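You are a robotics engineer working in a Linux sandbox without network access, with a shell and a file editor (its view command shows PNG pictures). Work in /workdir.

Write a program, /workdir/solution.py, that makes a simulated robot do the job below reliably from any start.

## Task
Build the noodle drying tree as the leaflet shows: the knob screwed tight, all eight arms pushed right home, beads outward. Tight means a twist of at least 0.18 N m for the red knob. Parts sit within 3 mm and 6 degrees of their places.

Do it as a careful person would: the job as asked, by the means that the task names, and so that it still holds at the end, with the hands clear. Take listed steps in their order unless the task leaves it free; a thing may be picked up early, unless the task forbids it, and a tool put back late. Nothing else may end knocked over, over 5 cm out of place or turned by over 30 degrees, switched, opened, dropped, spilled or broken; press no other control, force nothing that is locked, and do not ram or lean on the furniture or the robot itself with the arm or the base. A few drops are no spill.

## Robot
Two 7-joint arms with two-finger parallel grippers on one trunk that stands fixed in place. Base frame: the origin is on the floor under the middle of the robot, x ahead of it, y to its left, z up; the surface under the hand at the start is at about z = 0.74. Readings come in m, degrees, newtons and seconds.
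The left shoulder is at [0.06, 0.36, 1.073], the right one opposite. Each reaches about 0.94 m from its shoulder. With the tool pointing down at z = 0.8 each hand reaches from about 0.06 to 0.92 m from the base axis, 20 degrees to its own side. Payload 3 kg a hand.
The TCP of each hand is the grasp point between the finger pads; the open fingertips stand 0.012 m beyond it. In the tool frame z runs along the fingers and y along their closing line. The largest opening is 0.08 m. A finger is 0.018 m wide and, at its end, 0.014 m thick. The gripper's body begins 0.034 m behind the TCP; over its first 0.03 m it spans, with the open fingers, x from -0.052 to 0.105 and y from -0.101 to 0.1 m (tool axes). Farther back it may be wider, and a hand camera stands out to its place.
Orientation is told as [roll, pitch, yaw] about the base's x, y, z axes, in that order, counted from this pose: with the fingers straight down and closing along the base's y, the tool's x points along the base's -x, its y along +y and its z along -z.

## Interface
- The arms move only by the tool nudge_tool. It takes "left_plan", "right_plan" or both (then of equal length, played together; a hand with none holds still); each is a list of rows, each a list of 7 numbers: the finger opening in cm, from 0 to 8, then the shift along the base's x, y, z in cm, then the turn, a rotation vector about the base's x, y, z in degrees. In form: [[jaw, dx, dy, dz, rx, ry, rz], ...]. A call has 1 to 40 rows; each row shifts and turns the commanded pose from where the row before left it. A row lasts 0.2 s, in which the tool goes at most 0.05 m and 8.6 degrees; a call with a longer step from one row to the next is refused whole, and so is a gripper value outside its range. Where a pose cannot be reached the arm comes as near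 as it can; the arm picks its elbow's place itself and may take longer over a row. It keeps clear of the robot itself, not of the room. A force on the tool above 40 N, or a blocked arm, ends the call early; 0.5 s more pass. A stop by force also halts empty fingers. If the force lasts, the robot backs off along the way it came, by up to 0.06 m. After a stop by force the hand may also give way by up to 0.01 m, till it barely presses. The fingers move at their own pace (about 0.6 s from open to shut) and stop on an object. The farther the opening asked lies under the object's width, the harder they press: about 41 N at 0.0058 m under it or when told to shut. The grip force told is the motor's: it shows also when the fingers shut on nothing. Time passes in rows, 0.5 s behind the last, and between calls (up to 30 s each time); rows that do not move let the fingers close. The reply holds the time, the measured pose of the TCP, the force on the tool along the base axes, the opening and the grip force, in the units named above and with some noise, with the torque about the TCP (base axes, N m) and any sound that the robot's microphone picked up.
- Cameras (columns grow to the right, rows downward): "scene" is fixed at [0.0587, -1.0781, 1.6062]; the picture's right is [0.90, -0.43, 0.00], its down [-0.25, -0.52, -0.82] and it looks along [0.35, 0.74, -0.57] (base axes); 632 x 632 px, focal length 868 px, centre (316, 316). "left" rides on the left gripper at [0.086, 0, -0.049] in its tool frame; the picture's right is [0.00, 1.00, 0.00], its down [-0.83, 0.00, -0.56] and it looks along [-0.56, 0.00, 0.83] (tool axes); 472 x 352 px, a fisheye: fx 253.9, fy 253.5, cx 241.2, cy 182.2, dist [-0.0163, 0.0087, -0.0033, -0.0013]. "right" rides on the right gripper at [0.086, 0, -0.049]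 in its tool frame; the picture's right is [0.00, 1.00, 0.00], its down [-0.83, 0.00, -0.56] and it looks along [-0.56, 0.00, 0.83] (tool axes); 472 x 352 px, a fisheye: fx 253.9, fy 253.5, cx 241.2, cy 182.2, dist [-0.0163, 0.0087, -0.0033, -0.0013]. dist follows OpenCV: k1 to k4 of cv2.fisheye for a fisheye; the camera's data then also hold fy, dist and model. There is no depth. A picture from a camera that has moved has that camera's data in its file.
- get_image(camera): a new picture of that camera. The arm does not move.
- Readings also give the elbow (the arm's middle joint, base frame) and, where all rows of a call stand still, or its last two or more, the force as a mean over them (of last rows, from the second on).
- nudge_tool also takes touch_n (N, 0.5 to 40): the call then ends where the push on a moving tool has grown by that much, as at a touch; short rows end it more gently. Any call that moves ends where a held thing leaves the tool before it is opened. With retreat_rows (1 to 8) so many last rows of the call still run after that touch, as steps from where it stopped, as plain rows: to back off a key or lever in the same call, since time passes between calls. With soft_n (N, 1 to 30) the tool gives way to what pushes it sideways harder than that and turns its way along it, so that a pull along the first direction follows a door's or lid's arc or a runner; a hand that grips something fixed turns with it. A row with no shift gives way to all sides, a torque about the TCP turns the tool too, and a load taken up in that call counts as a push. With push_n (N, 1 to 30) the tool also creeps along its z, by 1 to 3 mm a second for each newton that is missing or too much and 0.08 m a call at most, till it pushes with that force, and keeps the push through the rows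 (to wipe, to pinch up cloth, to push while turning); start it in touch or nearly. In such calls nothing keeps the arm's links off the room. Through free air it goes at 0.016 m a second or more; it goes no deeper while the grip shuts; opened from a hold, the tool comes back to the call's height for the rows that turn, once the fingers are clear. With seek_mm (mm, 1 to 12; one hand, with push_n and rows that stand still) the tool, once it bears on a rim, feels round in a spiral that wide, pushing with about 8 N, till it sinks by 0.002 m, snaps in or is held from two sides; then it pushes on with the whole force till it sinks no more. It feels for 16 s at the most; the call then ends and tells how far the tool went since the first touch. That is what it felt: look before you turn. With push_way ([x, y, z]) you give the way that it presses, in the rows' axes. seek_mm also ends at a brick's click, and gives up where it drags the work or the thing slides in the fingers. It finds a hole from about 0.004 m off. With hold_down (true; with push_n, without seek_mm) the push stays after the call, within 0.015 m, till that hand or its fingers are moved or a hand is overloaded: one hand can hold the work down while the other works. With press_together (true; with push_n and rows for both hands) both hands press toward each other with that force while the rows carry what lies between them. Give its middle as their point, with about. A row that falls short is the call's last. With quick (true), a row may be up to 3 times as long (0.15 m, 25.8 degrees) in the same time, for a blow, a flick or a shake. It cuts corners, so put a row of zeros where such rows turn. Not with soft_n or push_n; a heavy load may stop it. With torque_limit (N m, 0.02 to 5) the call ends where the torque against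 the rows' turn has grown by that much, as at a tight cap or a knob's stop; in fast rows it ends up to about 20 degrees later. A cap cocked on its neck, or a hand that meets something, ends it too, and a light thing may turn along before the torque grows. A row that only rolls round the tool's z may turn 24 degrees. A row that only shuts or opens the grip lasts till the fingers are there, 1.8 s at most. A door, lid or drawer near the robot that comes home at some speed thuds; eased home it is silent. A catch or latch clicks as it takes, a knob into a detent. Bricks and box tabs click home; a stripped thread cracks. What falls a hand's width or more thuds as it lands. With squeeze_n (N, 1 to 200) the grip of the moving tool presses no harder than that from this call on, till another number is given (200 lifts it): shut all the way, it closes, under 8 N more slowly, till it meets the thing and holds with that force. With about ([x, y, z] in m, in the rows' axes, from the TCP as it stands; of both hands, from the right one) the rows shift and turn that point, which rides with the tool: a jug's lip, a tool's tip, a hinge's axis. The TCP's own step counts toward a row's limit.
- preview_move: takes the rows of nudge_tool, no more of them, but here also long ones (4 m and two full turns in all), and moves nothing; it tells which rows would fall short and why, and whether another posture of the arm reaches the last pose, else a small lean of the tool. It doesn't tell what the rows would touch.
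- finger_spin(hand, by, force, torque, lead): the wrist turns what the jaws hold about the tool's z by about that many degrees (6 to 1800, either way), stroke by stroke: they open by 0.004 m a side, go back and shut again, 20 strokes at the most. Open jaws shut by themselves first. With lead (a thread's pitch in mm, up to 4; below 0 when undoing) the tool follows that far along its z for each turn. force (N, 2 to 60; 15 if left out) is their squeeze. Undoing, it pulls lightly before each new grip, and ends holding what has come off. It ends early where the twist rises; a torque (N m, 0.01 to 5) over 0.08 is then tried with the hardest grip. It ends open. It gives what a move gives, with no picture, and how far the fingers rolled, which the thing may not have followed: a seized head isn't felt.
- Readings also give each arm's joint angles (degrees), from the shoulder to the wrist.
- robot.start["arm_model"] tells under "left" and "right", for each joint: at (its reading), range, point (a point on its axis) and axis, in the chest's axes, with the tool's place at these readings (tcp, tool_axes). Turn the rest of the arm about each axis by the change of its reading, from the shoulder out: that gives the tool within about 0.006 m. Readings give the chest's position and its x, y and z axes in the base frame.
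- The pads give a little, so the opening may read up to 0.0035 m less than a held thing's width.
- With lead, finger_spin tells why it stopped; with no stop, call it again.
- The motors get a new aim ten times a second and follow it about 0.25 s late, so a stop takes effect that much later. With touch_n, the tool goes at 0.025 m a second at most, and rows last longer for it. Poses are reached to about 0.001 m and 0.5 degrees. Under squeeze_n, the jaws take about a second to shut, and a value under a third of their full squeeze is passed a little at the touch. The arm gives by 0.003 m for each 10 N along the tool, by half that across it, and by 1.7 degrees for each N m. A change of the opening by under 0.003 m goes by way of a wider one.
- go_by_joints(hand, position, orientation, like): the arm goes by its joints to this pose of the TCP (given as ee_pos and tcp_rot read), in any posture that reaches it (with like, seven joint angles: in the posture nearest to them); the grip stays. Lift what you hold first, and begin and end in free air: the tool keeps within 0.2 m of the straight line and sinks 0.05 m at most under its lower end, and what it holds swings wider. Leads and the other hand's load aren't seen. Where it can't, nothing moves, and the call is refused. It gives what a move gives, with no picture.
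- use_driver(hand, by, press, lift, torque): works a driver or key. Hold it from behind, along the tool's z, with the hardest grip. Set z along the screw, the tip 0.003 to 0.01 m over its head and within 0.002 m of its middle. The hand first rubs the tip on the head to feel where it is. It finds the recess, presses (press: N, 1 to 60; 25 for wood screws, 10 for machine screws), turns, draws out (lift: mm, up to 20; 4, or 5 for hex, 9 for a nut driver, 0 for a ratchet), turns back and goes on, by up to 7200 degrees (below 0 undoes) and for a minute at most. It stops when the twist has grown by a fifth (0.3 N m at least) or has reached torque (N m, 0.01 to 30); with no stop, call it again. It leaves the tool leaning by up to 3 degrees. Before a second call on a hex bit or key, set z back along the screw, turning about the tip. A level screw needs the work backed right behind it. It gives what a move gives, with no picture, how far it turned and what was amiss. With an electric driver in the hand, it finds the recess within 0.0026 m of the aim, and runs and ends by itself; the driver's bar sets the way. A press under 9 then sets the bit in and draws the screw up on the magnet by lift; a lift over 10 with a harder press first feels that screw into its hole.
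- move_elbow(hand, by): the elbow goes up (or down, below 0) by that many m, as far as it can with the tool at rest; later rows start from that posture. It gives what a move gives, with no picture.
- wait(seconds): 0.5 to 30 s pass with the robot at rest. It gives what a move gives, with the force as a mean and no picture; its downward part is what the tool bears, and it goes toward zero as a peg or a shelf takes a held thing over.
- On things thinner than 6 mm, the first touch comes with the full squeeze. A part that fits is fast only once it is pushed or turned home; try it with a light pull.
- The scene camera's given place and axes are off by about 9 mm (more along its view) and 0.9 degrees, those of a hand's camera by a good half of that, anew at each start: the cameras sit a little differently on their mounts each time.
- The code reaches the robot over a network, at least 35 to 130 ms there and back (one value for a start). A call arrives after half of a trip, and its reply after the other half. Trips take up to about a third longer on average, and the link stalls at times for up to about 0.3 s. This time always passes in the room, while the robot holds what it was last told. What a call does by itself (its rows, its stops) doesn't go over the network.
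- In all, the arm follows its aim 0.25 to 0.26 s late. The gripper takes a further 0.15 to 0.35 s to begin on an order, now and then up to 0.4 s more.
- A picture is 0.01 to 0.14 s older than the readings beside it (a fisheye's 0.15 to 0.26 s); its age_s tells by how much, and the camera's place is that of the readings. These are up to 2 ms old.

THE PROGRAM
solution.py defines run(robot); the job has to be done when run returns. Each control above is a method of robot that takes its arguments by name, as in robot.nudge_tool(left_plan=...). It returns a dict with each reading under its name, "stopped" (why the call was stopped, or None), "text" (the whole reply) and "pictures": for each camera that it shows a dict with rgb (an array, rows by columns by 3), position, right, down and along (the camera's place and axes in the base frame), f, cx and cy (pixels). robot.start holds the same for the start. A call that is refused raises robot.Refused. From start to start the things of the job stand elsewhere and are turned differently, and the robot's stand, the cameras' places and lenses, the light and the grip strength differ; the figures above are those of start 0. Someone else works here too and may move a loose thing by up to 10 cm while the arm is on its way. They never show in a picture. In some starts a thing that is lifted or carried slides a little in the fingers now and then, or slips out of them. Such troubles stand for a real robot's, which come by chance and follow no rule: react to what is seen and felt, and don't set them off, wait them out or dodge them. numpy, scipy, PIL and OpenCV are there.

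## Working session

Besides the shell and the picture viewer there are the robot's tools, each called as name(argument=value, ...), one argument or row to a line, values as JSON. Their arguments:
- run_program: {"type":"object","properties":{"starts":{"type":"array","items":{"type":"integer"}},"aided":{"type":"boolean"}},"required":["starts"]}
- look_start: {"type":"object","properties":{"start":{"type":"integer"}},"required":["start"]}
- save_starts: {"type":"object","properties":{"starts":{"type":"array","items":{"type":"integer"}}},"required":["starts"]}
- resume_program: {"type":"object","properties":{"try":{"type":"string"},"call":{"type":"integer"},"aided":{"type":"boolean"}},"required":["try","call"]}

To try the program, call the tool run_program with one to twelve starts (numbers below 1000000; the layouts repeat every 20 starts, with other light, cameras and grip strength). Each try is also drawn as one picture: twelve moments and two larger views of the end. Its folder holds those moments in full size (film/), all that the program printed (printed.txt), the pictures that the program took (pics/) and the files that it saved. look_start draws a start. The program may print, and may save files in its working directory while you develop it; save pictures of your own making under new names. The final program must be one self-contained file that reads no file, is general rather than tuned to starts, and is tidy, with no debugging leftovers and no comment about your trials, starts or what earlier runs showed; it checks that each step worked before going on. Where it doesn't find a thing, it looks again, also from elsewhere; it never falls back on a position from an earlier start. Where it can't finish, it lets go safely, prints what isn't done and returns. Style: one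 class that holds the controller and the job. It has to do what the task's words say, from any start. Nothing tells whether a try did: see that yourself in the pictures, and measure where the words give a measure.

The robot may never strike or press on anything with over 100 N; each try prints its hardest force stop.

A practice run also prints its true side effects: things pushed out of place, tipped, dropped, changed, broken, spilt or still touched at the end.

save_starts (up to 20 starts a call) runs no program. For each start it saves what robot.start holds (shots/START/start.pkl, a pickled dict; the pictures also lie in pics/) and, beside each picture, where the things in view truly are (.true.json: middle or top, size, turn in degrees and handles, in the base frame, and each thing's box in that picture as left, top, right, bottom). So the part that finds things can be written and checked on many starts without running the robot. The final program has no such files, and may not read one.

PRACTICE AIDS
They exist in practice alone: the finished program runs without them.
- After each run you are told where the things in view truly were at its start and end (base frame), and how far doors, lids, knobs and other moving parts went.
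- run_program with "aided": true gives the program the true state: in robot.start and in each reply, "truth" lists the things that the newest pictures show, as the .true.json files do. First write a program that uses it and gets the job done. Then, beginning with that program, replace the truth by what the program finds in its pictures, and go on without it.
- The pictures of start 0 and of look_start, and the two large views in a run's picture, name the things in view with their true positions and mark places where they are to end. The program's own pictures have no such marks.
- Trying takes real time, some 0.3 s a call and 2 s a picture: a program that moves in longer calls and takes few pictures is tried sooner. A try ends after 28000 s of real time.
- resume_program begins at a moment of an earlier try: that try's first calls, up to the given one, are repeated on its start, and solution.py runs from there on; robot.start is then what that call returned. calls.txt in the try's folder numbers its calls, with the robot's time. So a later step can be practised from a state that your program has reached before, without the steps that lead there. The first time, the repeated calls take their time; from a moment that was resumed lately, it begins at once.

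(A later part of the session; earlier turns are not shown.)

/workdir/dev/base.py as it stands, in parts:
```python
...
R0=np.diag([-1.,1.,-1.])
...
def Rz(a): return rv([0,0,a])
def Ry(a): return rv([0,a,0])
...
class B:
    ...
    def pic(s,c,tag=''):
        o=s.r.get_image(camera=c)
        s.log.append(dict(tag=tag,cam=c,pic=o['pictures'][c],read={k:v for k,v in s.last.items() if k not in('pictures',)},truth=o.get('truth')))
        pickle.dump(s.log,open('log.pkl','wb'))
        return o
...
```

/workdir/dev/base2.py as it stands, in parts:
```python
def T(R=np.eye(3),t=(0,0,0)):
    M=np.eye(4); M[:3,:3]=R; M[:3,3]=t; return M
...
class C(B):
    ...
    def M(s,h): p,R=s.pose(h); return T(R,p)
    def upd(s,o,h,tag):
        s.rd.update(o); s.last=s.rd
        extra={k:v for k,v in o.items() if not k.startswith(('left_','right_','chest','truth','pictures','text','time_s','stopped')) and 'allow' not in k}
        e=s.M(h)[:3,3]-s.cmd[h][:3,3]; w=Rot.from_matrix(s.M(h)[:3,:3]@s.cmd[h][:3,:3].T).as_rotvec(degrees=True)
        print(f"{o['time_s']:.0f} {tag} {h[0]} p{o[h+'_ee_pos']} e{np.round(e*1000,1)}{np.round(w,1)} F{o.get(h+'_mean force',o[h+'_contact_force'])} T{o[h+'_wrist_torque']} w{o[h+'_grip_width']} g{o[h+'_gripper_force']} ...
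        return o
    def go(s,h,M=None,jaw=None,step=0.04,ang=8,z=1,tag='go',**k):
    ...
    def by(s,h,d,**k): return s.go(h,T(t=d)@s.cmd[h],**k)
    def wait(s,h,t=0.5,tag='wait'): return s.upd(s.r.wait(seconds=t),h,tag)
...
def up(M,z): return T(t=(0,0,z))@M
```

```bash
cd /workdir && ls . dev runs && cat dev/base.py dev/base2.py dev/e10.py && tail -5 runs/011_start0/calls.txt
```

```text
.:
dev
pics
runs
shots
solution.py
start0

dev:
D.pkl
Dl.pkl
a.png
b.png
base.py
base2.py
cam.py
e1.py
e10.py
e2.py
e3.py
e4.py
e5.py
e6.py
e7.py
e8.py
e9.py
eng.py
m0.png
m12.png
m18.png
m6.png
mont.py
off0r.npy
show.py
t1.py
t2.py
t3.py
t4.py
t5.py
t6.py
t7.py

runs:
002_start0
003_start0
004_start0
005_start0
006_start0
007_start0
008_start0
009_start0
010_start0
011_start0
import numpy as np, cv2, pickle, time
from scipy.spatial.transform import Rotation as Rot
R0=np.diag([-1.,1.,-1.])
def rv(v): return Rot.from_rotvec(np.radians(np.asarray(v,float))).as_matrix()
def rpy(v): return Rot.from_euler('xyz',v,degrees=True).as_matrix()@R0
def Rz(a): return rv([0,0,a])
def Ry(a): return rv([0,a,0])
def Rx(a): return rv([a,0,0])
CAM=np.array([0.086,0,-0.049]); CAL=np.array([-0.56,0,0.83]); CAL/=np.linalg.norm(CAL)
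class B:
    def __init__(s,robot):
        s.r=robot; s.last=robot.start; s.jaw={h:min(8,robot.start[h+'_grip_width']*100) for h in ('left','right')}; s.n=0; s.log=[]
    def pose(s,h): return np.array(s.last[h+'_ee_pos']),rpy(s.last[h+'_tcp_rot'])
    def note(s,o,tag=''):
        if 'left_ee_pos' in o: s.last=o
        print(tag,'t',o.get('time_s'),'stop',o.get('stopped'),'pics',list((o.get('pictures') or {}).keys()))
        return o
    def move(s,h,p=None,R=None,jaw=None,step=0.04,ang=8,**k):
        p0,Ra=s.pose(h)
        p=p0 if p is None else np.array(p,float); R=Ra if R is None else R
        if jaw is not None: s.jaw[h]=jaw
        w=np.degrees(Rot.from_matrix(R@Ra.T).as_rotvec()); d=p-p0
        n=int(max(1,np.ceil(np.linalg.norm(d)/step),np.ceil(np.linalg.norm(w)/ang)))
        rows=[[s.jaw[h],*(d/n*100),*(w/n)]]*n
        rows=[[float(x) for x in r] for r in rows]
        for i in range(0,n,40):
            o=s.note(s.r.nudge_tool(**{h+'_plan':rows[i:i+40]},**k),'move '+h)
            if o['stopped']: break
        p1,R1=s.pose(h)
        print('   err',np.round((p1-p)*1000,1),np.round(np.degrees(Rot.from_matrix(R1@R.T).as_rotvec()),2),'F',o[h+'_contact_force'],'w',o[h+'_grip_width'],o[h+'_joint angles'])
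        return o
    def pic(s,c,tag=''):
        o=s.r.get_image(camera=c)
        s.log.append(dict(tag=tag,cam=c,pic=o['pictures'][c],read={k:v for k,v in s.last.items() if k not in('pictures',)},truth=o.get('truth')))
        pickle.dump(s.log,open('log.pkl','wb'))
        return o
    def look(s,h,target,R,dist,tag=''):
        c=np.array(target)-R@CAL*dist
        s.move(h,c-R@CAM,R)
        return s.pic(h,tag)
def things(o):
    t=o['truth']
    if isinstance(t,dict): t=t.get('things',t)
    return t
def T(R=np.eye(3),t=(0,0,0)):
    M=np.eye(4); M[:3,:3]=R; M[:3,3]=t; return M
inv=np.linalg.inv
class C(B):
    def __init__(s,robot):
        B.__init__(s,robot); s.cmd={h:T(s.pose(h)[1],s.pose(h)[0]) for h in ('left','right')}; s.rd=dict(robot.start)
    def pose(s,h): r=getattr(s,'rd',s.last); return np.array(r[h+'_ee_pos']),rpy(r[h+'_tcp_rot'])
    def M(s,h): p,R=s.pose(h); return T(R,p)
    def upd(s,o,h,tag):
        s.rd.update(o); s.last=s.rd
        extra={k:v for k,v in o.items() if not k.startswith(('left_','right_','chest','truth','pictures','text','time_s','stopped')) and 'allow' not in k}
        e=s.M(h)[:3,3]-s.cmd[h][:3,3]; w=Rot.from_matrix(s.M(h)[:3,:3]@s.cmd[h][:3,:3].T).as_rotvec(degrees=True)
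        print(f"{o['time_s']:.0f} {tag} {h[0]} p{o[h+'_ee_pos']} e{np.round(e*1000,1)}{np.round(w,1)} F{o.get(h+'_mean force',o[h+'_contact_force'])} T{o[h+'_wrist_torque']} w{o[h+'_grip_width']} g{o[h+'_gripper_force']}",(o['stopped'] or '')[:90],extra or '')
        return o
    def go(s,h,M=None,jaw=None,step=0.04,ang=8,z=1,tag='go',**k):
        A=s.cmd[h]; M=A if M is None else M
        if jaw is not None: s.jaw[h]=jaw
        w=Rot.from_matrix(M[:3,:3]@A[:3,:3].T).as_rotvec(degrees=True); d=M[:3,3]-A[:3,3]
        n=int(min(40-z,max(1,np.ceil(np.linalg.norm(d)/step),np.ceil(np.linalg.norm(w)/ang))))
        rows=[[float(x) for x in [s.jaw[h],*(d/n*100),*(w/n)]]]*n+[[s.jaw[h],0,0,0,0,0,0]]*z
        o=s.r.nudge_tool(**{h+'_plan':rows},**k); s.cmd[h]=M.copy(); s.upd(o,h,tag)
        if o['stopped'] or 'push_n' in k or 'soft_n' in k: s.cmd[h]=s.M(h)
        return o
    def by(s,h,d,**k): return s.go(h,T(t=d)@s.cmd[h],**k)
    def wait(s,h,t=0.5,tag='wait'): return s.upd(s.r.wait(seconds=t),h,tag)
    def truth(s,names,cam='scene'):
        o=s.pic(cam,'truth')
        for x in o.get('truth',[]):
            if x['name'] in names and (x['name']!='drying arm' or x['centre'][2]>.8): print('   TRUE',x['name'],x['centre'],x['yaw'],x['tilt'],x['foot_top_z'],{k:v for k,v in x.items() if k not in('name','centre','yaw','tilt','foot_top_z','size')})
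    def joints(s,h,M,like=None):
        k={} if like is None else dict(like=like)
        o=s.r.go_by_joints(hand=h,position=M[:3,3].tolist(),orientation=Rot.from_matrix(M[:3,:3]@R0).as_euler('xyz',degrees=True).tolist(),**k); s.cmd[h]=M.copy(); s.upd(o,h,'joints'); print(o[h+'_joint angles'])
def up(M,z): return T(t=(0,0,z))@M
def run(robot):
    b=C(robot); h='right'; b.jaw[h]=0
    u=Rz(-52)[:,0]; c=np.array([.5308,-.0432,.963])
    def tr():
        o=b.pic('scene','s'); D={}
        for x in o['truth']:
            if x['name']!='drying arm' or x['centre'][2]>.8: D[x['name']]=x
        if 'green hub' not in D or 'drying arm' not in D:
            o=b.pic(h,'t')
            for x in o['truth']:
                if x['name']!='drying arm' or x['centre'][2]>.8: D[x['name']]=x
        a,g=D['drying arm'],D['green hub']
        print('    arm-hub',round((np.array(a['centre'])-g['centre'])@u*1000-69,1),'hub',round((np.array(g['centre'])-c)@u*1000,1),g['tilt'],'arm',a['centre'],a['tilt'],a['foot_top_z'])
    for i in range(2):
        b.by(h,u*.004,z=3,step=.002); tr()
    b.by(h,-u*.009,z=3,step=.002); tr()
    Rl=Rz(-52)@Ry(-50)@R0
    G=T(Rl,c+[0,0,.004]-u*.051)
    b.go('left',up(T(t=-u*.06)@G,.05),jaw=0); b.go('left',T(t=-u*.01)@G,step=.01); b.go('left',G,step=.002,touch_n=3); b.pic('left','back'); tr()
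    for i in range(9):
        o=b.by(h,-u*.002,z=3); print('      left',o['left_mean force'])
        if i%2==0: tr()
        if np.linalg.norm(o['right_mean force'])>30: break
    tr()
    b.by(h,u*.002*i,z=3,step=.002); tr()
    for i in range(3):
        b.by(h,u*.004,z=3,step=.002); tr()
    b.wait(h)
155 380.1 s get_image
156 381.7 s nudge_tool
157 381.8 s get_image
158 381.8 s get_image
159 382.9 s wait
```

resume_program(
  try="011_start0",
  call=159,
  aided=true,
)

```text
start 0: the program ran to its end; ended at 417 s after 35 calls; force stops 0; side effects: noodle arm7 is still touched; picture: runs/012_start0/film.png
truly, at the start (base frame, m): marble foot middle [0.531, -0.043, 0.767], turned 174.0 degrees; square post middle [0.568, 0.242, 0.752], turned 84.0 degrees; green hub middle [0.52, -0.394, 0.759], turned 91.0 degrees; drying arm middle [0.359, 0.17, 0.763], turned -111.0 degrees; drying arm middle [0.344, 0.133, 0.763], turned -111.0 degrees; drying arm middle [0.331, 0.097, 0.763], turned -111.0 degrees; drying arm middle [0.317, 0.062, 0.763], turned -111.0 degrees; drying arm middle [0.32, -0.229, 0.763], turned -64.0 degrees; drying arm middle [0.338, -0.265, 0.763], turned -64.0 degrees; drying arm middle [0.354, -0.299, 0.763], turned -64.0 degrees; drying arm middle [0.37, -0.331, 0.763], turned -64.0 degrees; red knob middle [0.644, -0.41, 0.757], turned -47.0 degrees; notched rest middle [0.343, 0.114, 0.751], turned -111.0 degrees; notched rest middle [0.351, -0.278, 0.751], turned -64.0 degrees; leaflet middle [0.827, -0.114, 0.873], turned -91.0 degrees
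truly, at the end (base frame, m): marble foot middle [0.531, -0.043, 0.767], turned 174.0 degrees; square post middle [0.533, -0.046, 0.881], turned -96.0 degrees; green hub middle [0.534, -0.048, 0.97], turned 84.0 degrees; drying arm middle [0.359, 0.17, 0.763], turned -111.0 degrees; drying arm middle [0.344, 0.133, 0.763], turned -111.0 degrees; drying arm middle [0.331, 0.097, 0.763], turned -111.0 degrees; drying arm middle [0.317, 0.062, 0.763], turned -111.0 degrees; drying arm middle [0.32, -0.228, 0.763], turned -64.0 degrees; drying arm middle [0.337, -0.264, 0.763], turned -64.0 degrees; drying arm middle [0.354, -0.298, 0.763], turned -64.0 degrees; drying arm middle [0.589, -0.118, 0.963], turned -142.0 degrees; red knob middle [0.535, -0.049, 1.005], turned -71.0 degrees; leaflet middle [0.827, -0.114, 0.873], turned -91.0 degrees; notched rest middle [0.343, 0.114, 0.751], turned -111.0 degrees; notched rest middle [0.351, -0.278, 0.751], turned -64.0 degrees
.24] T[0.0, -0.02, 0.02] w0.0089 g40.3  
      left [-2.43, 3.05, -1.03]
400 go r p[0.5901, -0.1187, 0.9658] e[ 2.4 -2.9 -0.1][ 0.   0.3 -0.1] F[3.71, -5.14, -0.29] T[-0.02, 0.0, 0.02] w0.0089 g40.7  
      left [-3.71, 4.97, -0.22]
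    arm-hub 13.6 hub -1.4 0 arm [0.581, -0.107, 0.963] 90 [0.953, 0.973]
401 go r p[0.5891, -0.118, 0.966] e[ 2.6 -3.8  0.1][-0.   0.2 -0.2] F[5.4, -6.25, -0.76] T[-0.07, -0.06, 0.01] w0.0089 g41.1  
      left [-4.96, 6.47, -0.27]
402 go r p[0.5887, -0.1171, 0.9665] e[ 3.5 -4.5  0.6][-0.1  0.1 -0.2] F[6.34, -8.12, -0.92] T[-0.09, -0.1, 0.01] w0.0089 g41.5  
      left [-6.1, 7.7, 0.19]
    arm-hub 14.4 hub -3.6 1 arm [0.58, -0.106, 0.964] 90 [0.954, 0.974]
404 go r p[0.5881, -0.1164, 0.9664] e[ 4.1 -5.3  0.5][-0.1  0.1 -0.4] F[8.26, -9.77, -0.14] T[-0.07, -0.02, -0.03] w0.0089 g41.0  
      left [-7.89, 9.56, 0.21]
405 go r p[0.5877, -0.1155, 0.9667] e[ 4.9 -6.   0.8][-0.1  0.1 -0.4] F[9.41, -11.82, -0.35] T[-0.11, -0.05, 0.03] w0.0089 g41.4  
      left [-9.29, 10.92, 0.4]
    arm-hub 13.6 hub -5.0 2 arm [0.579, -0.104, 0.964] 90 [0.954, 0.975]
407 go r p[0.5872, -0.1148, 0.9668] e[ 5.7 -6.9  0.9][-0.2 -0.  -0.5] F[10.82, -13.34, -1.14] T[-0.12, -0.08, 0.0] w0.0089 g40.3  
      left [-10.4, 11.72, 0.13]
408 go r p[0.5866, -0.1143, 0.9672] e[ 6.3 -8.   1.3][-0.3 -0.1 -0.5] F[11.77, -15.29, -1.12] T[-0.14, -0.09, 0.02] w0.0089 g41.2  
      left [-11.29, 13.12, 0.32]
    arm-hub 13.6 hub -6.4 2 arm [0.578, -0.103, 0.965] 89 [0.954, 0.976]
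    arm-hub 13.6 hub -6.4 2 arm [0.578, -0.103, 0.965] 89 [0.954, 0.976]
411 go r p[0.5908, -0.12, 0.9657] e[ 0.6 -1.1 -0.2][-0.   0.3  0. ] F[1.47, -2.03, -1.32] T[-0.06, -0.07, 0.03] w0.0089 g41.1  
    arm-hub 13.6 hub 0.8 0 arm [0.582, -0.109, 0.963] 90 [0.953, 0.974]
413 go r p[0.5931, -0.1229, 0.9657] e[ 0.5 -0.8 -0.2][-0.1  0.3  0. ] F[-0.42, 0.21, -2.12] T[-0.05, -0.05, -0.01] w0.0089 g41.0  
    arm-hub 13.6 hub 4.3 1 arm [0.584, -0.112, 0.963] 90 [0.953, 0.974]
414 go r p[0.5951, -0.1264, 0.965] e[ 0.  -1.2 -0.9][0.1 0.4 0. ] F[-0.25, 0.85, -0.85] T[-0.03, 0.0, 0.02] w0.0089 g41.6  
    arm-hub 16.4 hub 5.8 2 arm [0.587, -0.115, 0.963] 90 [0.953, 0.973]
416 go r p[0.5979, -0.1291, 0.9652] e[ 0.4 -0.7 -0.7][-0.1  0.3  0. ] F[-0.4, 0.95, -2.56] T[-0.13, -0.12, -0.01] w0.0089 g40.9  
    arm-hub 20.0 hub 5.8 2 arm [0.589, -0.118, 0.963] 90 [0.952, 0.973]
417 wait r p[0.5979, -0.1291, 0.9652] e[ 0.4 -0.7 -0.7][-0.1  0.3  0. ] F[-0.26, 1.09, -2.66] T[-0.12, -0.08, -0.03] w0.0089 g41.0
```

```bash
cd /workdir && cat runs/012_start0/printed.txt
```

```text
384 go r p[0.5952, -0.125, 0.9653] e[ 0.7 -0.5 -0.6][0. 0. 0.] F[-0.32, 0.5, -1.56] T[-0.07, -0.08, 0.05] w0.0089 g40.7  
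    arm-hub 15.0 hub 5.8 2 arm [0.586, -0.114, 0.963] 90 [0.953, 0.973]
386 go r p[0.5974, -0.1272, 0.965] e[ 0.5  0.4 -0.9][-0.2  0.2  0.1] F[-0.93, 0.55, -2.55] T[-0.13, -0.13, 0.03] w0.0089 g41.2  
    arm-hub 18.4 hub 5.8 2 arm [0.589, -0.116, 0.963] 90 [0.952, 0.973]
389 go r p[0.5921, -0.1208, 0.9654] e[ 0.7 -0.3 -0.5][0.1 0.4 0. ] F[0.0, -0.04, 0.05] T[-0.02, 0.01, -0.02] w0.0089 g41.0  
    arm-hub 15.0 hub 0.8 0 arm [0.583, -0.11, 0.963] 90 [0.953, 0.973]
391 go l p[0.4601, 0.0446, 1.0195] e[-2.4  0.3  2.5][-0.   0.   0.3] F[0.2, 0.5, -0.1] T[-0.01, 0.02, -0.02] w0.0002 g30.0  
393 go l p[0.4927, 0.0052, 0.9661] e[-0.5  0.3 -0.9][-0.   0.  -0.1] F[1.1, 0.4, 0.0] T[-0.01, -0.01, 0.0] w0.0002 g29.2  
395 go l p[0.4985, -0.0036, 0.9671] e[-0.9 -0.6  0.1][-0.   0.  -0.1] F[0.3, -0.2, -0.8] T[0.04, 0.0, 0.02] w0.0002 g29.4  
    arm-hub 15.0 hub 0.8 0 arm [0.583, -0.11, 0.963] 90 [0.953, 0.973]
397 go r p[0.5912, -0.1198, 0.9654] e[ 1.  -0.9 -0.5][0.1 0.4 0.1] F[0.64, -1.47, 0.01] T[0.03, -0.03, 0.0] w0.0089 g41.3  
      left [-0.92, 1.09, -0.57]
    arm-hub 14.2 hub 0.8 0 arm [0.583, -0.109, 0.963] 90 [0.953, 0.973]
398 go r p[0.5909, -0.1194, 0.9653] e[ 2.  -2.  -0.6][0.1 0.4 0. ] F[2.15, -3.24, -0.24] T[0.0, -0.02, 0.02] w0.0089 g40.3  
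      left [-2.43, 3.05, -1.03]
400 go r p[0.5901, -0.1187, 0.9658] e[ 2.4 -2.9 -0.1][ 0.   0.3 -0.1] F[3.71, -5.14, -0.29] T[-0.02, 0.0, 0.02] w0.0089 g40.7  
      left [-3.71, 4.97, -0.22]
    arm-hub 13.6 hub -1.4 0 arm [0.581, -0.107, 0.963] 90 [0.953, 0.973]
401 go r p[0.5891, -0.118, 0.966] e[ 2.6 -3.8  0.1][-0.   0.2 -0.2] F[5.4, -6.25, -0.76] T[-0.07, -0.06, 0.01] w0.0089 g41.1  
      left [-4.96, 6.47, -0.27]
402 go r p[0.5887, -0.1171, 0.9665] e[ 3.5 -4.5  0.6][-0.1  0.1 -0.2] F[6.34, -8.12, -0.92] T[-0.09, -0.1, 0.01] w0.0089 g41.5  
      left [-6.1, 7.7, 0.19]
    arm-hub 14.4 hub -3.6 1 arm [0.58, -0.106, 0.964] 90 [0.954, 0.974]
404 go r p[0.5881, -0.1164, 0.9664] e[ 4.1 -5.3  0.5][-0.1  0.1 -0.4] F[8.26, -9.77, -0.14] T[-0.07, -0.02, -0.03] w0.0089 g41.0  
      left [-7.89, 9.56, 0.21]
405 go r p[0.5877, -0.1155, 0.9667] e[ 4.9 -6.   0.8][-0.1  0.1 -0.4] F[9.41, -11.82, -0.35] T[-0.11, -0.05, 0.03] w0.0089 g41.4  
      left [-9.29, 10.92, 0.4]
    arm-hub 13.6 hub -5.0 2 arm [0.579, -0.104, 0.964] 90 [0.954, 0.975]
407 go r p[0.5872, -0.1148, 0.9668] e[ 5.7 -6.9  0.9][-0.2 -0.  -0.5] F[10.82, -13.34, -1.14] T[-0.12, -0.08, 0.0] w0.0089 g40.3  
      left [-10.4, 11.72, 0.13]
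408 go r p[0.5866, -0.1143, 0.9672] e[ 6.3 -8.   1.3][-0.3 -0.1 -0.5] F[11.77, -15.29, -1.12] T[-0.14, -0.09, 0.02] w0.0089 g41.2  
      left [-11.29, 13.12, 0.32]
    arm-hub 13.6 hub -6.4 2 arm [0.578, -0.103, 0.965] 89 [0.954, 0.976]
    arm-hub 13.6 hub -6.4 2 arm [0.578, -0.103, 0.965] 89 [0.954, 0.976]
411 go r p[0.5908, -0.12, 0.9657] e[ 0.6 -1.1 -0.2][-0.   0.3  0. ] F[1.47, -2.03, -1.32] T[-0.06, -0.07, 0.03] w0.0089 g41.1  
    arm-hub 13.6 hub 0.8 0 arm [0.582, -0.109, 0.963] 90 [0.953, 0.974]
413 go r p[0.5931, -0.1229, 0.9657] e[ 0.5 -0.8 -0.2][-0.1  0.3  0. ] F[-0.42, 0.21, -2.12] T[-0.05, -0.05, -0.01] w0.0089 g41.0  
    arm-hub 13.6 hub 4.3 1 arm [0.584, -0.112, 0.963] 90 [0.953, 0.974]
414 go r p[0.5951, -0.1264, 0.965] e[ 0.  -1.2 -0.9][0.1 0.4 0. ] F[-0.25, 0.85, -0.85] T[-0.03, 0.0, 0.02] w0.0089 g41.6  
    arm-hub 16.4 hub 5.8 2 arm [0.587, -0.115, 0.963] 90 [0.953, 0.973]
416 go r p[0.5979, -0.1291, 0.9652] e[ 0.4 -0.7 -0.7][-0.1  0.3  0. ] F[-0.4, 0.95, -2.56] T[-0.13, -0.12, -0.01] w0.0089 g40.9  
    arm-hub 20.0 hub 5.8 2 arm [0.589, -0.118, 0.963] 90 [0.952, 0.973]
417 wait r p[0.5979, -0.1291, 0.9652] e[ 0.4 -0.7 -0.7][-0.1  0.3  0. ] F[-0.26, 1.09, -2.66] T[-0.12, -0.08, -0.03] w0.0089 g41.0  
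```

View /workdir/runs/012_start0/film.png

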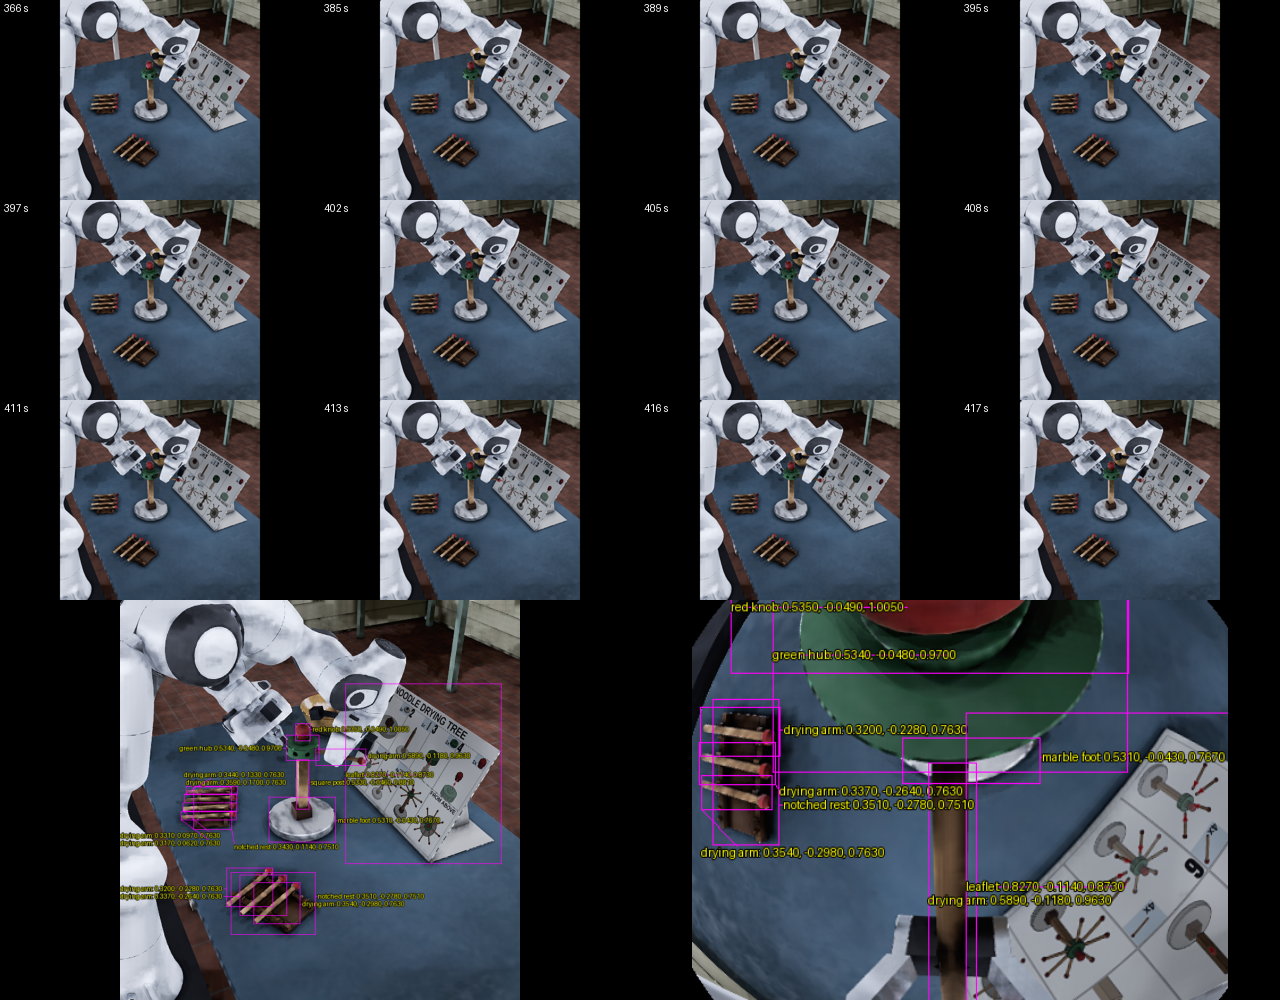

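```bash
cd /workdir && sed -n 158,200p runs/012_start0/calls.txt | tr '\n' ';' ; cat > dev/e11.py <<'EOF'
def run(robot):
    b=C(robot); h='right'; b.jaw[h]=0; b.jaw['left']=0
    u=Rz(-52)[:,0]; c=np.array([.5308,-.0432,.963])
    def tr():
        o=b.pic('scene','s'); D={}
        for x in o['truth']:
            if x['name']!='drying arm' or x['centre'][2]>.8: D[x['name']]=x
        if 'green hub' not in D or 'drying arm' not in D:
            o=b.pic(h,'t')
            for x in o['truth']:
                if x['name']!='drying arm' or x['centre'][2]>.8: D[x['name']]=x
        a,g=D['drying arm'],D['green hub']
        print('    arm-hub',round((np.array(a['centre'])-g['centre'])@u*1000-69,1),'hub',round((np.array(g['centre'])-c)@u*1000,1),g['tilt'],'arm',a['centre'],a['tilt'],a['foot_top_z'])
    b.by(h,u*.006,z=3,step=.002); tr()
    b.by(h,-u*.008,z=3,step=.002); tr()
    Rl=Rz(-52)@Ry(-50)@R0
    G=T(Rl,c+[0,0,.004]-u*.051)
    b.go('left',up(T(t=-u*.06)@G,.05),jaw=0); b.go('left',T(t=-u*.01)@G,step=.01); b.go('left',G,step=.002,touch_n=3); tr()
    n=0
    for i in range(9):
        d=u*.2
        o=robot.nudge_tool(left_plan=[[0,*d,0,0,0]]+[[0]*7]*3,right_plan=[[0,*(-d),0,0,0]]+[[0]*7]*3); n+=1
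        b.upd(o,h,'both'); print(o['left_mean force'], o['text'][-200:] if i==0 else '')
        if i%2==0: tr()
        if o['stopped'] or np.linalg.norm(o['right_mean force'])>33: break
    tr()
    for i in range(n-1):
        o=robot.nudge_tool(left_plan=[[0,*(-d),0,0,0]],right_plan=[[0,*d,0,0,0]])
    b.upd(o,h,'both'); b.cmd={k:b.M(k) for k in b.cmd}; tr()
    b.by('left',-u*.03,step=.005); tr()
    b.go(h,jaw=2.2,z=6); tr()
    b.by(h,[0,0,.05],step=.01); tr()
    b.wait(h,10); tr()
    b.pic(h,'after'); b.pic('left','after')
EOF
cat dev/base.py dev/base2.py dev/e11.py > solution.py
```

```text
158 381.8 s get_image;159 382.9 s wait;160 384.5 s nudge_tool;161 384.5 s get_image;162 386.3 s nudge_tool;163 386.4 s get_image;164 388.6 s nudge_tool;165 388.6 s get_image;166 391.0 s nudge_tool;167 393.4 s nudge_tool;168 395.1 s nudge_tool;169 395.2 s get_image;170 395.3 s get_image;171 396.6 s nudge_tool;172 396.7 s get_image;173 398.1 s nudge_tool;174 399.5 s nudge_tool;175 399.5 s get_image;176 400.9 s nudge_tool;177 402.3 s nudge_tool;178 402.3 s get_image;179 403.7 s nudge_tool;180 405.2 s nudge_tool;181 405.3 s get_image;182 406.7 s nudge_tool;183 408.0 s nudge_tool;184 408.1 s get_image;185 408.2 s get_image;186 411.0 s nudge_tool;187 411.0 s get_image;188 412.6 s nudge_tool;189 412.7 s get_image;190 414.3 s nudge_tool;191 414.3 s get_image;192 416.1 s nudge_tool;193 416.2 s get_image;194 417.3 s wait;
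```

resume_program(
  try="011_start0",
  call=159,
  aided=true,
)

```text
start 0: the program ran to its end; ended at 430 s after 42 calls; force stops 0; side effects: none; picture: runs/013_start0/film.png
truly, at the start (base frame, m): marble foot middle [0.531, -0.043, 0.767], turned 174.0 degrees; square post middle [0.568, 0.242, 0.752], turned 84.0 degrees; green hub middle [0.52, -0.394, 0.759], turned 91.0 degrees; drying arm middle [0.359, 0.17, 0.763], turned -111.0 degrees; drying arm middle [0.344, 0.133, 0.763], turned -111.0 degrees; drying arm middle [0.331, 0.097, 0.763], turned -111.0 degrees; drying arm middle [0.317, 0.062, 0.763], turned -111.0 degrees; drying arm middle [0.32, -0.229, 0.763], turned -64.0 degrees; drying arm middle [0.338, -0.265, 0.763], turned -64.0 degrees; drying arm middle [0.354, -0.299, 0.763], turned -64.0 degrees; drying arm middle [0.37, -0.331, 0.763], turned -64.0 degrees; red knob middle [0.644, -0.41, 0.757], turned -47.0 degrees; notched rest middle [0.343, 0.114, 0.751], turned -111.0 degrees; notched rest middle [0.351, -0.278, 0.751], turned -64.0 degrees; leaflet middle [0.827, -0.114, 0.873], turned -91.0 degrees
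truly, at the end (base frame, m): marble foot middle [0.531, -0.043, 0.767], turned 174.0 degrees; square post middle [0.531, -0.043, 0.88], turned -96.0 degrees; green hub middle [0.53, -0.043, 0.969], turned 84.0 degrees; drying arm middle [0.359, 0.17, 0.763], turned -111.0 degrees; drying arm middle [0.344, 0.133, 0.763], turned -111.0 degrees; drying arm middle [0.331, 0.097, 0.763], turned -111.0 degrees; drying arm middle [0.317, 0.062, 0.763], turned -111.0 degrees; drying arm middle [0.32, -0.228, 0.763], turned -64.0 degrees; drying arm middle [0.337, -0.264, 0.763], turned -64.0 degrees; drying arm middle [0.354, -0.298, 0.763], turned -64.0 degrees; drying arm middle [0.585, -0.113, 0.96], turned -141.0 degrees; red knob middle [0.531, -0.043, 1.005], turned -71.0 degrees; notched rest middle [0.343, 0.114, 0.751], turned -111.0 degrees; leaflet middle [0.827, -0.114, 0.873], turned -91.0 degrees; notched rest middle [0.351, -0.278, 0.751], turned -64.0 degrees
1.17] T[-0.04, -0.03, 0.02] w0.0089 g40.5  
[-4.86, 6.85, 0.96] 
398 both r p[0.5911, -0.1207, 0.9661] e[ 0.3 -1.   0.2][-0.2 -0.1 -0.4] F[7.19, -9.14, -1.94] T[-0.11, -0.07, -0.01] w0.0089 g41.4  
[-7.96, 9.37, 2.52] 
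    arm-hub 13.6 hub 1.4 0 arm [0.583, -0.109, 0.964] 90 [0.953, 0.974]
399 both r p[0.591, -0.1208, 0.9663] e[ 0.2 -1.1  0.4][-0.3 -0.3 -0.5] F[9.91, -11.96, -2.55] T[-0.13, -0.13, -0.02] w0.0089 g41.3  
[-10.2, 12.83, 1.08] 
400 both r p[0.5908, -0.1205, 0.9664] e[ 0.  -0.8  0.5][-0.3 -0.4 -0.6] F[12.21, -15.05, -2.72] T[-0.12, -0.15, -0.02] w0.0089 g41.1  
[-12.95, 15.75, 4.27] 
    arm-hub 13.6 hub 0.8 0 arm [0.582, -0.109, 0.964] 89 [0.953, 0.975]
402 both r p[0.5912, -0.1206, 0.9663] e[ 0.4 -0.9  0.4][-0.3 -0.4 -0.7] F[13.95, -18.07, -2.15] T[-0.12, -0.07, -0.01] w0.0089 g40.8  
[-15.17, 19.41, 3.85] 
403 both r p[0.5908, -0.1202, 0.9674] e[ 0.  -0.5  1.5][-0.3 -0.5 -0.8] F[15.92, -20.68, -3.05] T[-0.09, -0.08, -0.03] w0.0089 g40.9  
[-18.26, 22.76, 6.64] 
    arm-hub 13.6 hub 1.4 0 arm [0.583, -0.109, 0.965] 88 [0.952, 0.977]
405 both r p[0.5898, -0.1189, 0.9678] e[-1.   0.8  1.9][-0.3 -0.5 -1. ] F[17.43, -20.94, -2.71] T[-0.1, -0.07, -0.07] w0.0089 g41.0  
[-19.82, 23.64, 7.45] 
406 both r p[0.5875, -0.1163, 0.9676] e[-3.3  3.4  1.7][-0.3 -0.6 -0.9] F[16.82, -20.2, -1.99] T[-0.11, -0.08, -0.11] w0.0088 g41.3  
[-18.64, 21.99, 7.79] 
    arm-hub 13.8 hub 5.6 2 arm [0.585, -0.113, 0.963] 89 [0.952, 0.974]
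    arm-hub 13.8 hub 5.6 2 arm [0.585, -0.113, 0.963] 89 [0.952, 0.974]
412 both r p[0.5907, -0.1195, 0.966] e[-0.1  0.2  0.1][ 0.2  0.3 -0.1] F[-0.1, -0.1, 1.0] T[0.05, 0.05, -0.03] w0.0088 g41.4  
    arm-hub 17.8 hub 5.8 2 arm [0.588, -0.116, 0.961] 91 [0.951, 0.972]
414 go l p[0.4819, 0.0197, 0.9673] e[ 0.2 -0.7 -0.3][0. 0. 0.] F[0.4, -0.1, 1.2] T[-0.01, -0.01, 0.02] w0.0 g30.2  
    arm-hub 17.2 hub 5.8 2 arm [0.587, -0.116, 0.961] 91 [0.951, 0.972]
417 go r p[0.5903, -0.1191, 0.9661] e[-0.4  0.4  0.1][-0.  -0.1  0.1] F[0.03, 0.1, 0.24] T[0.01, 0.01, -0.01] w0.0222 g0.1  
    arm-hub 20.0 hub -0.7 0 arm [0.585, -0.113, 0.96] 93 [0.946, 0.973]
419 go r p[0.5911, -0.1185, 1.0154] e[ 0.4  1.  -0.6][-0.  -0.1  0.1] F[0.8, 0.0, -1.4] T[0.0, -0.02, 0.0] w0.0222 g0.2  
    arm-hub 20.0 hub -0.7 0 arm [0.585, -0.113, 0.96] 93 [0.946, 0.973]
430 wait r p[0.591, -0.1184, 1.0153] e[ 0.3  1.1 -0.7][-0.  -0.1  0.1] F[-0.02, 0.12, -0.03] T[0.0, 0.02, -0.02] w0.0222 g0.1  
    arm-hub 20.0 hub -0.7 0 arm [0.585, -0.113, 0.96] 93 [0.946, 0.973]
```

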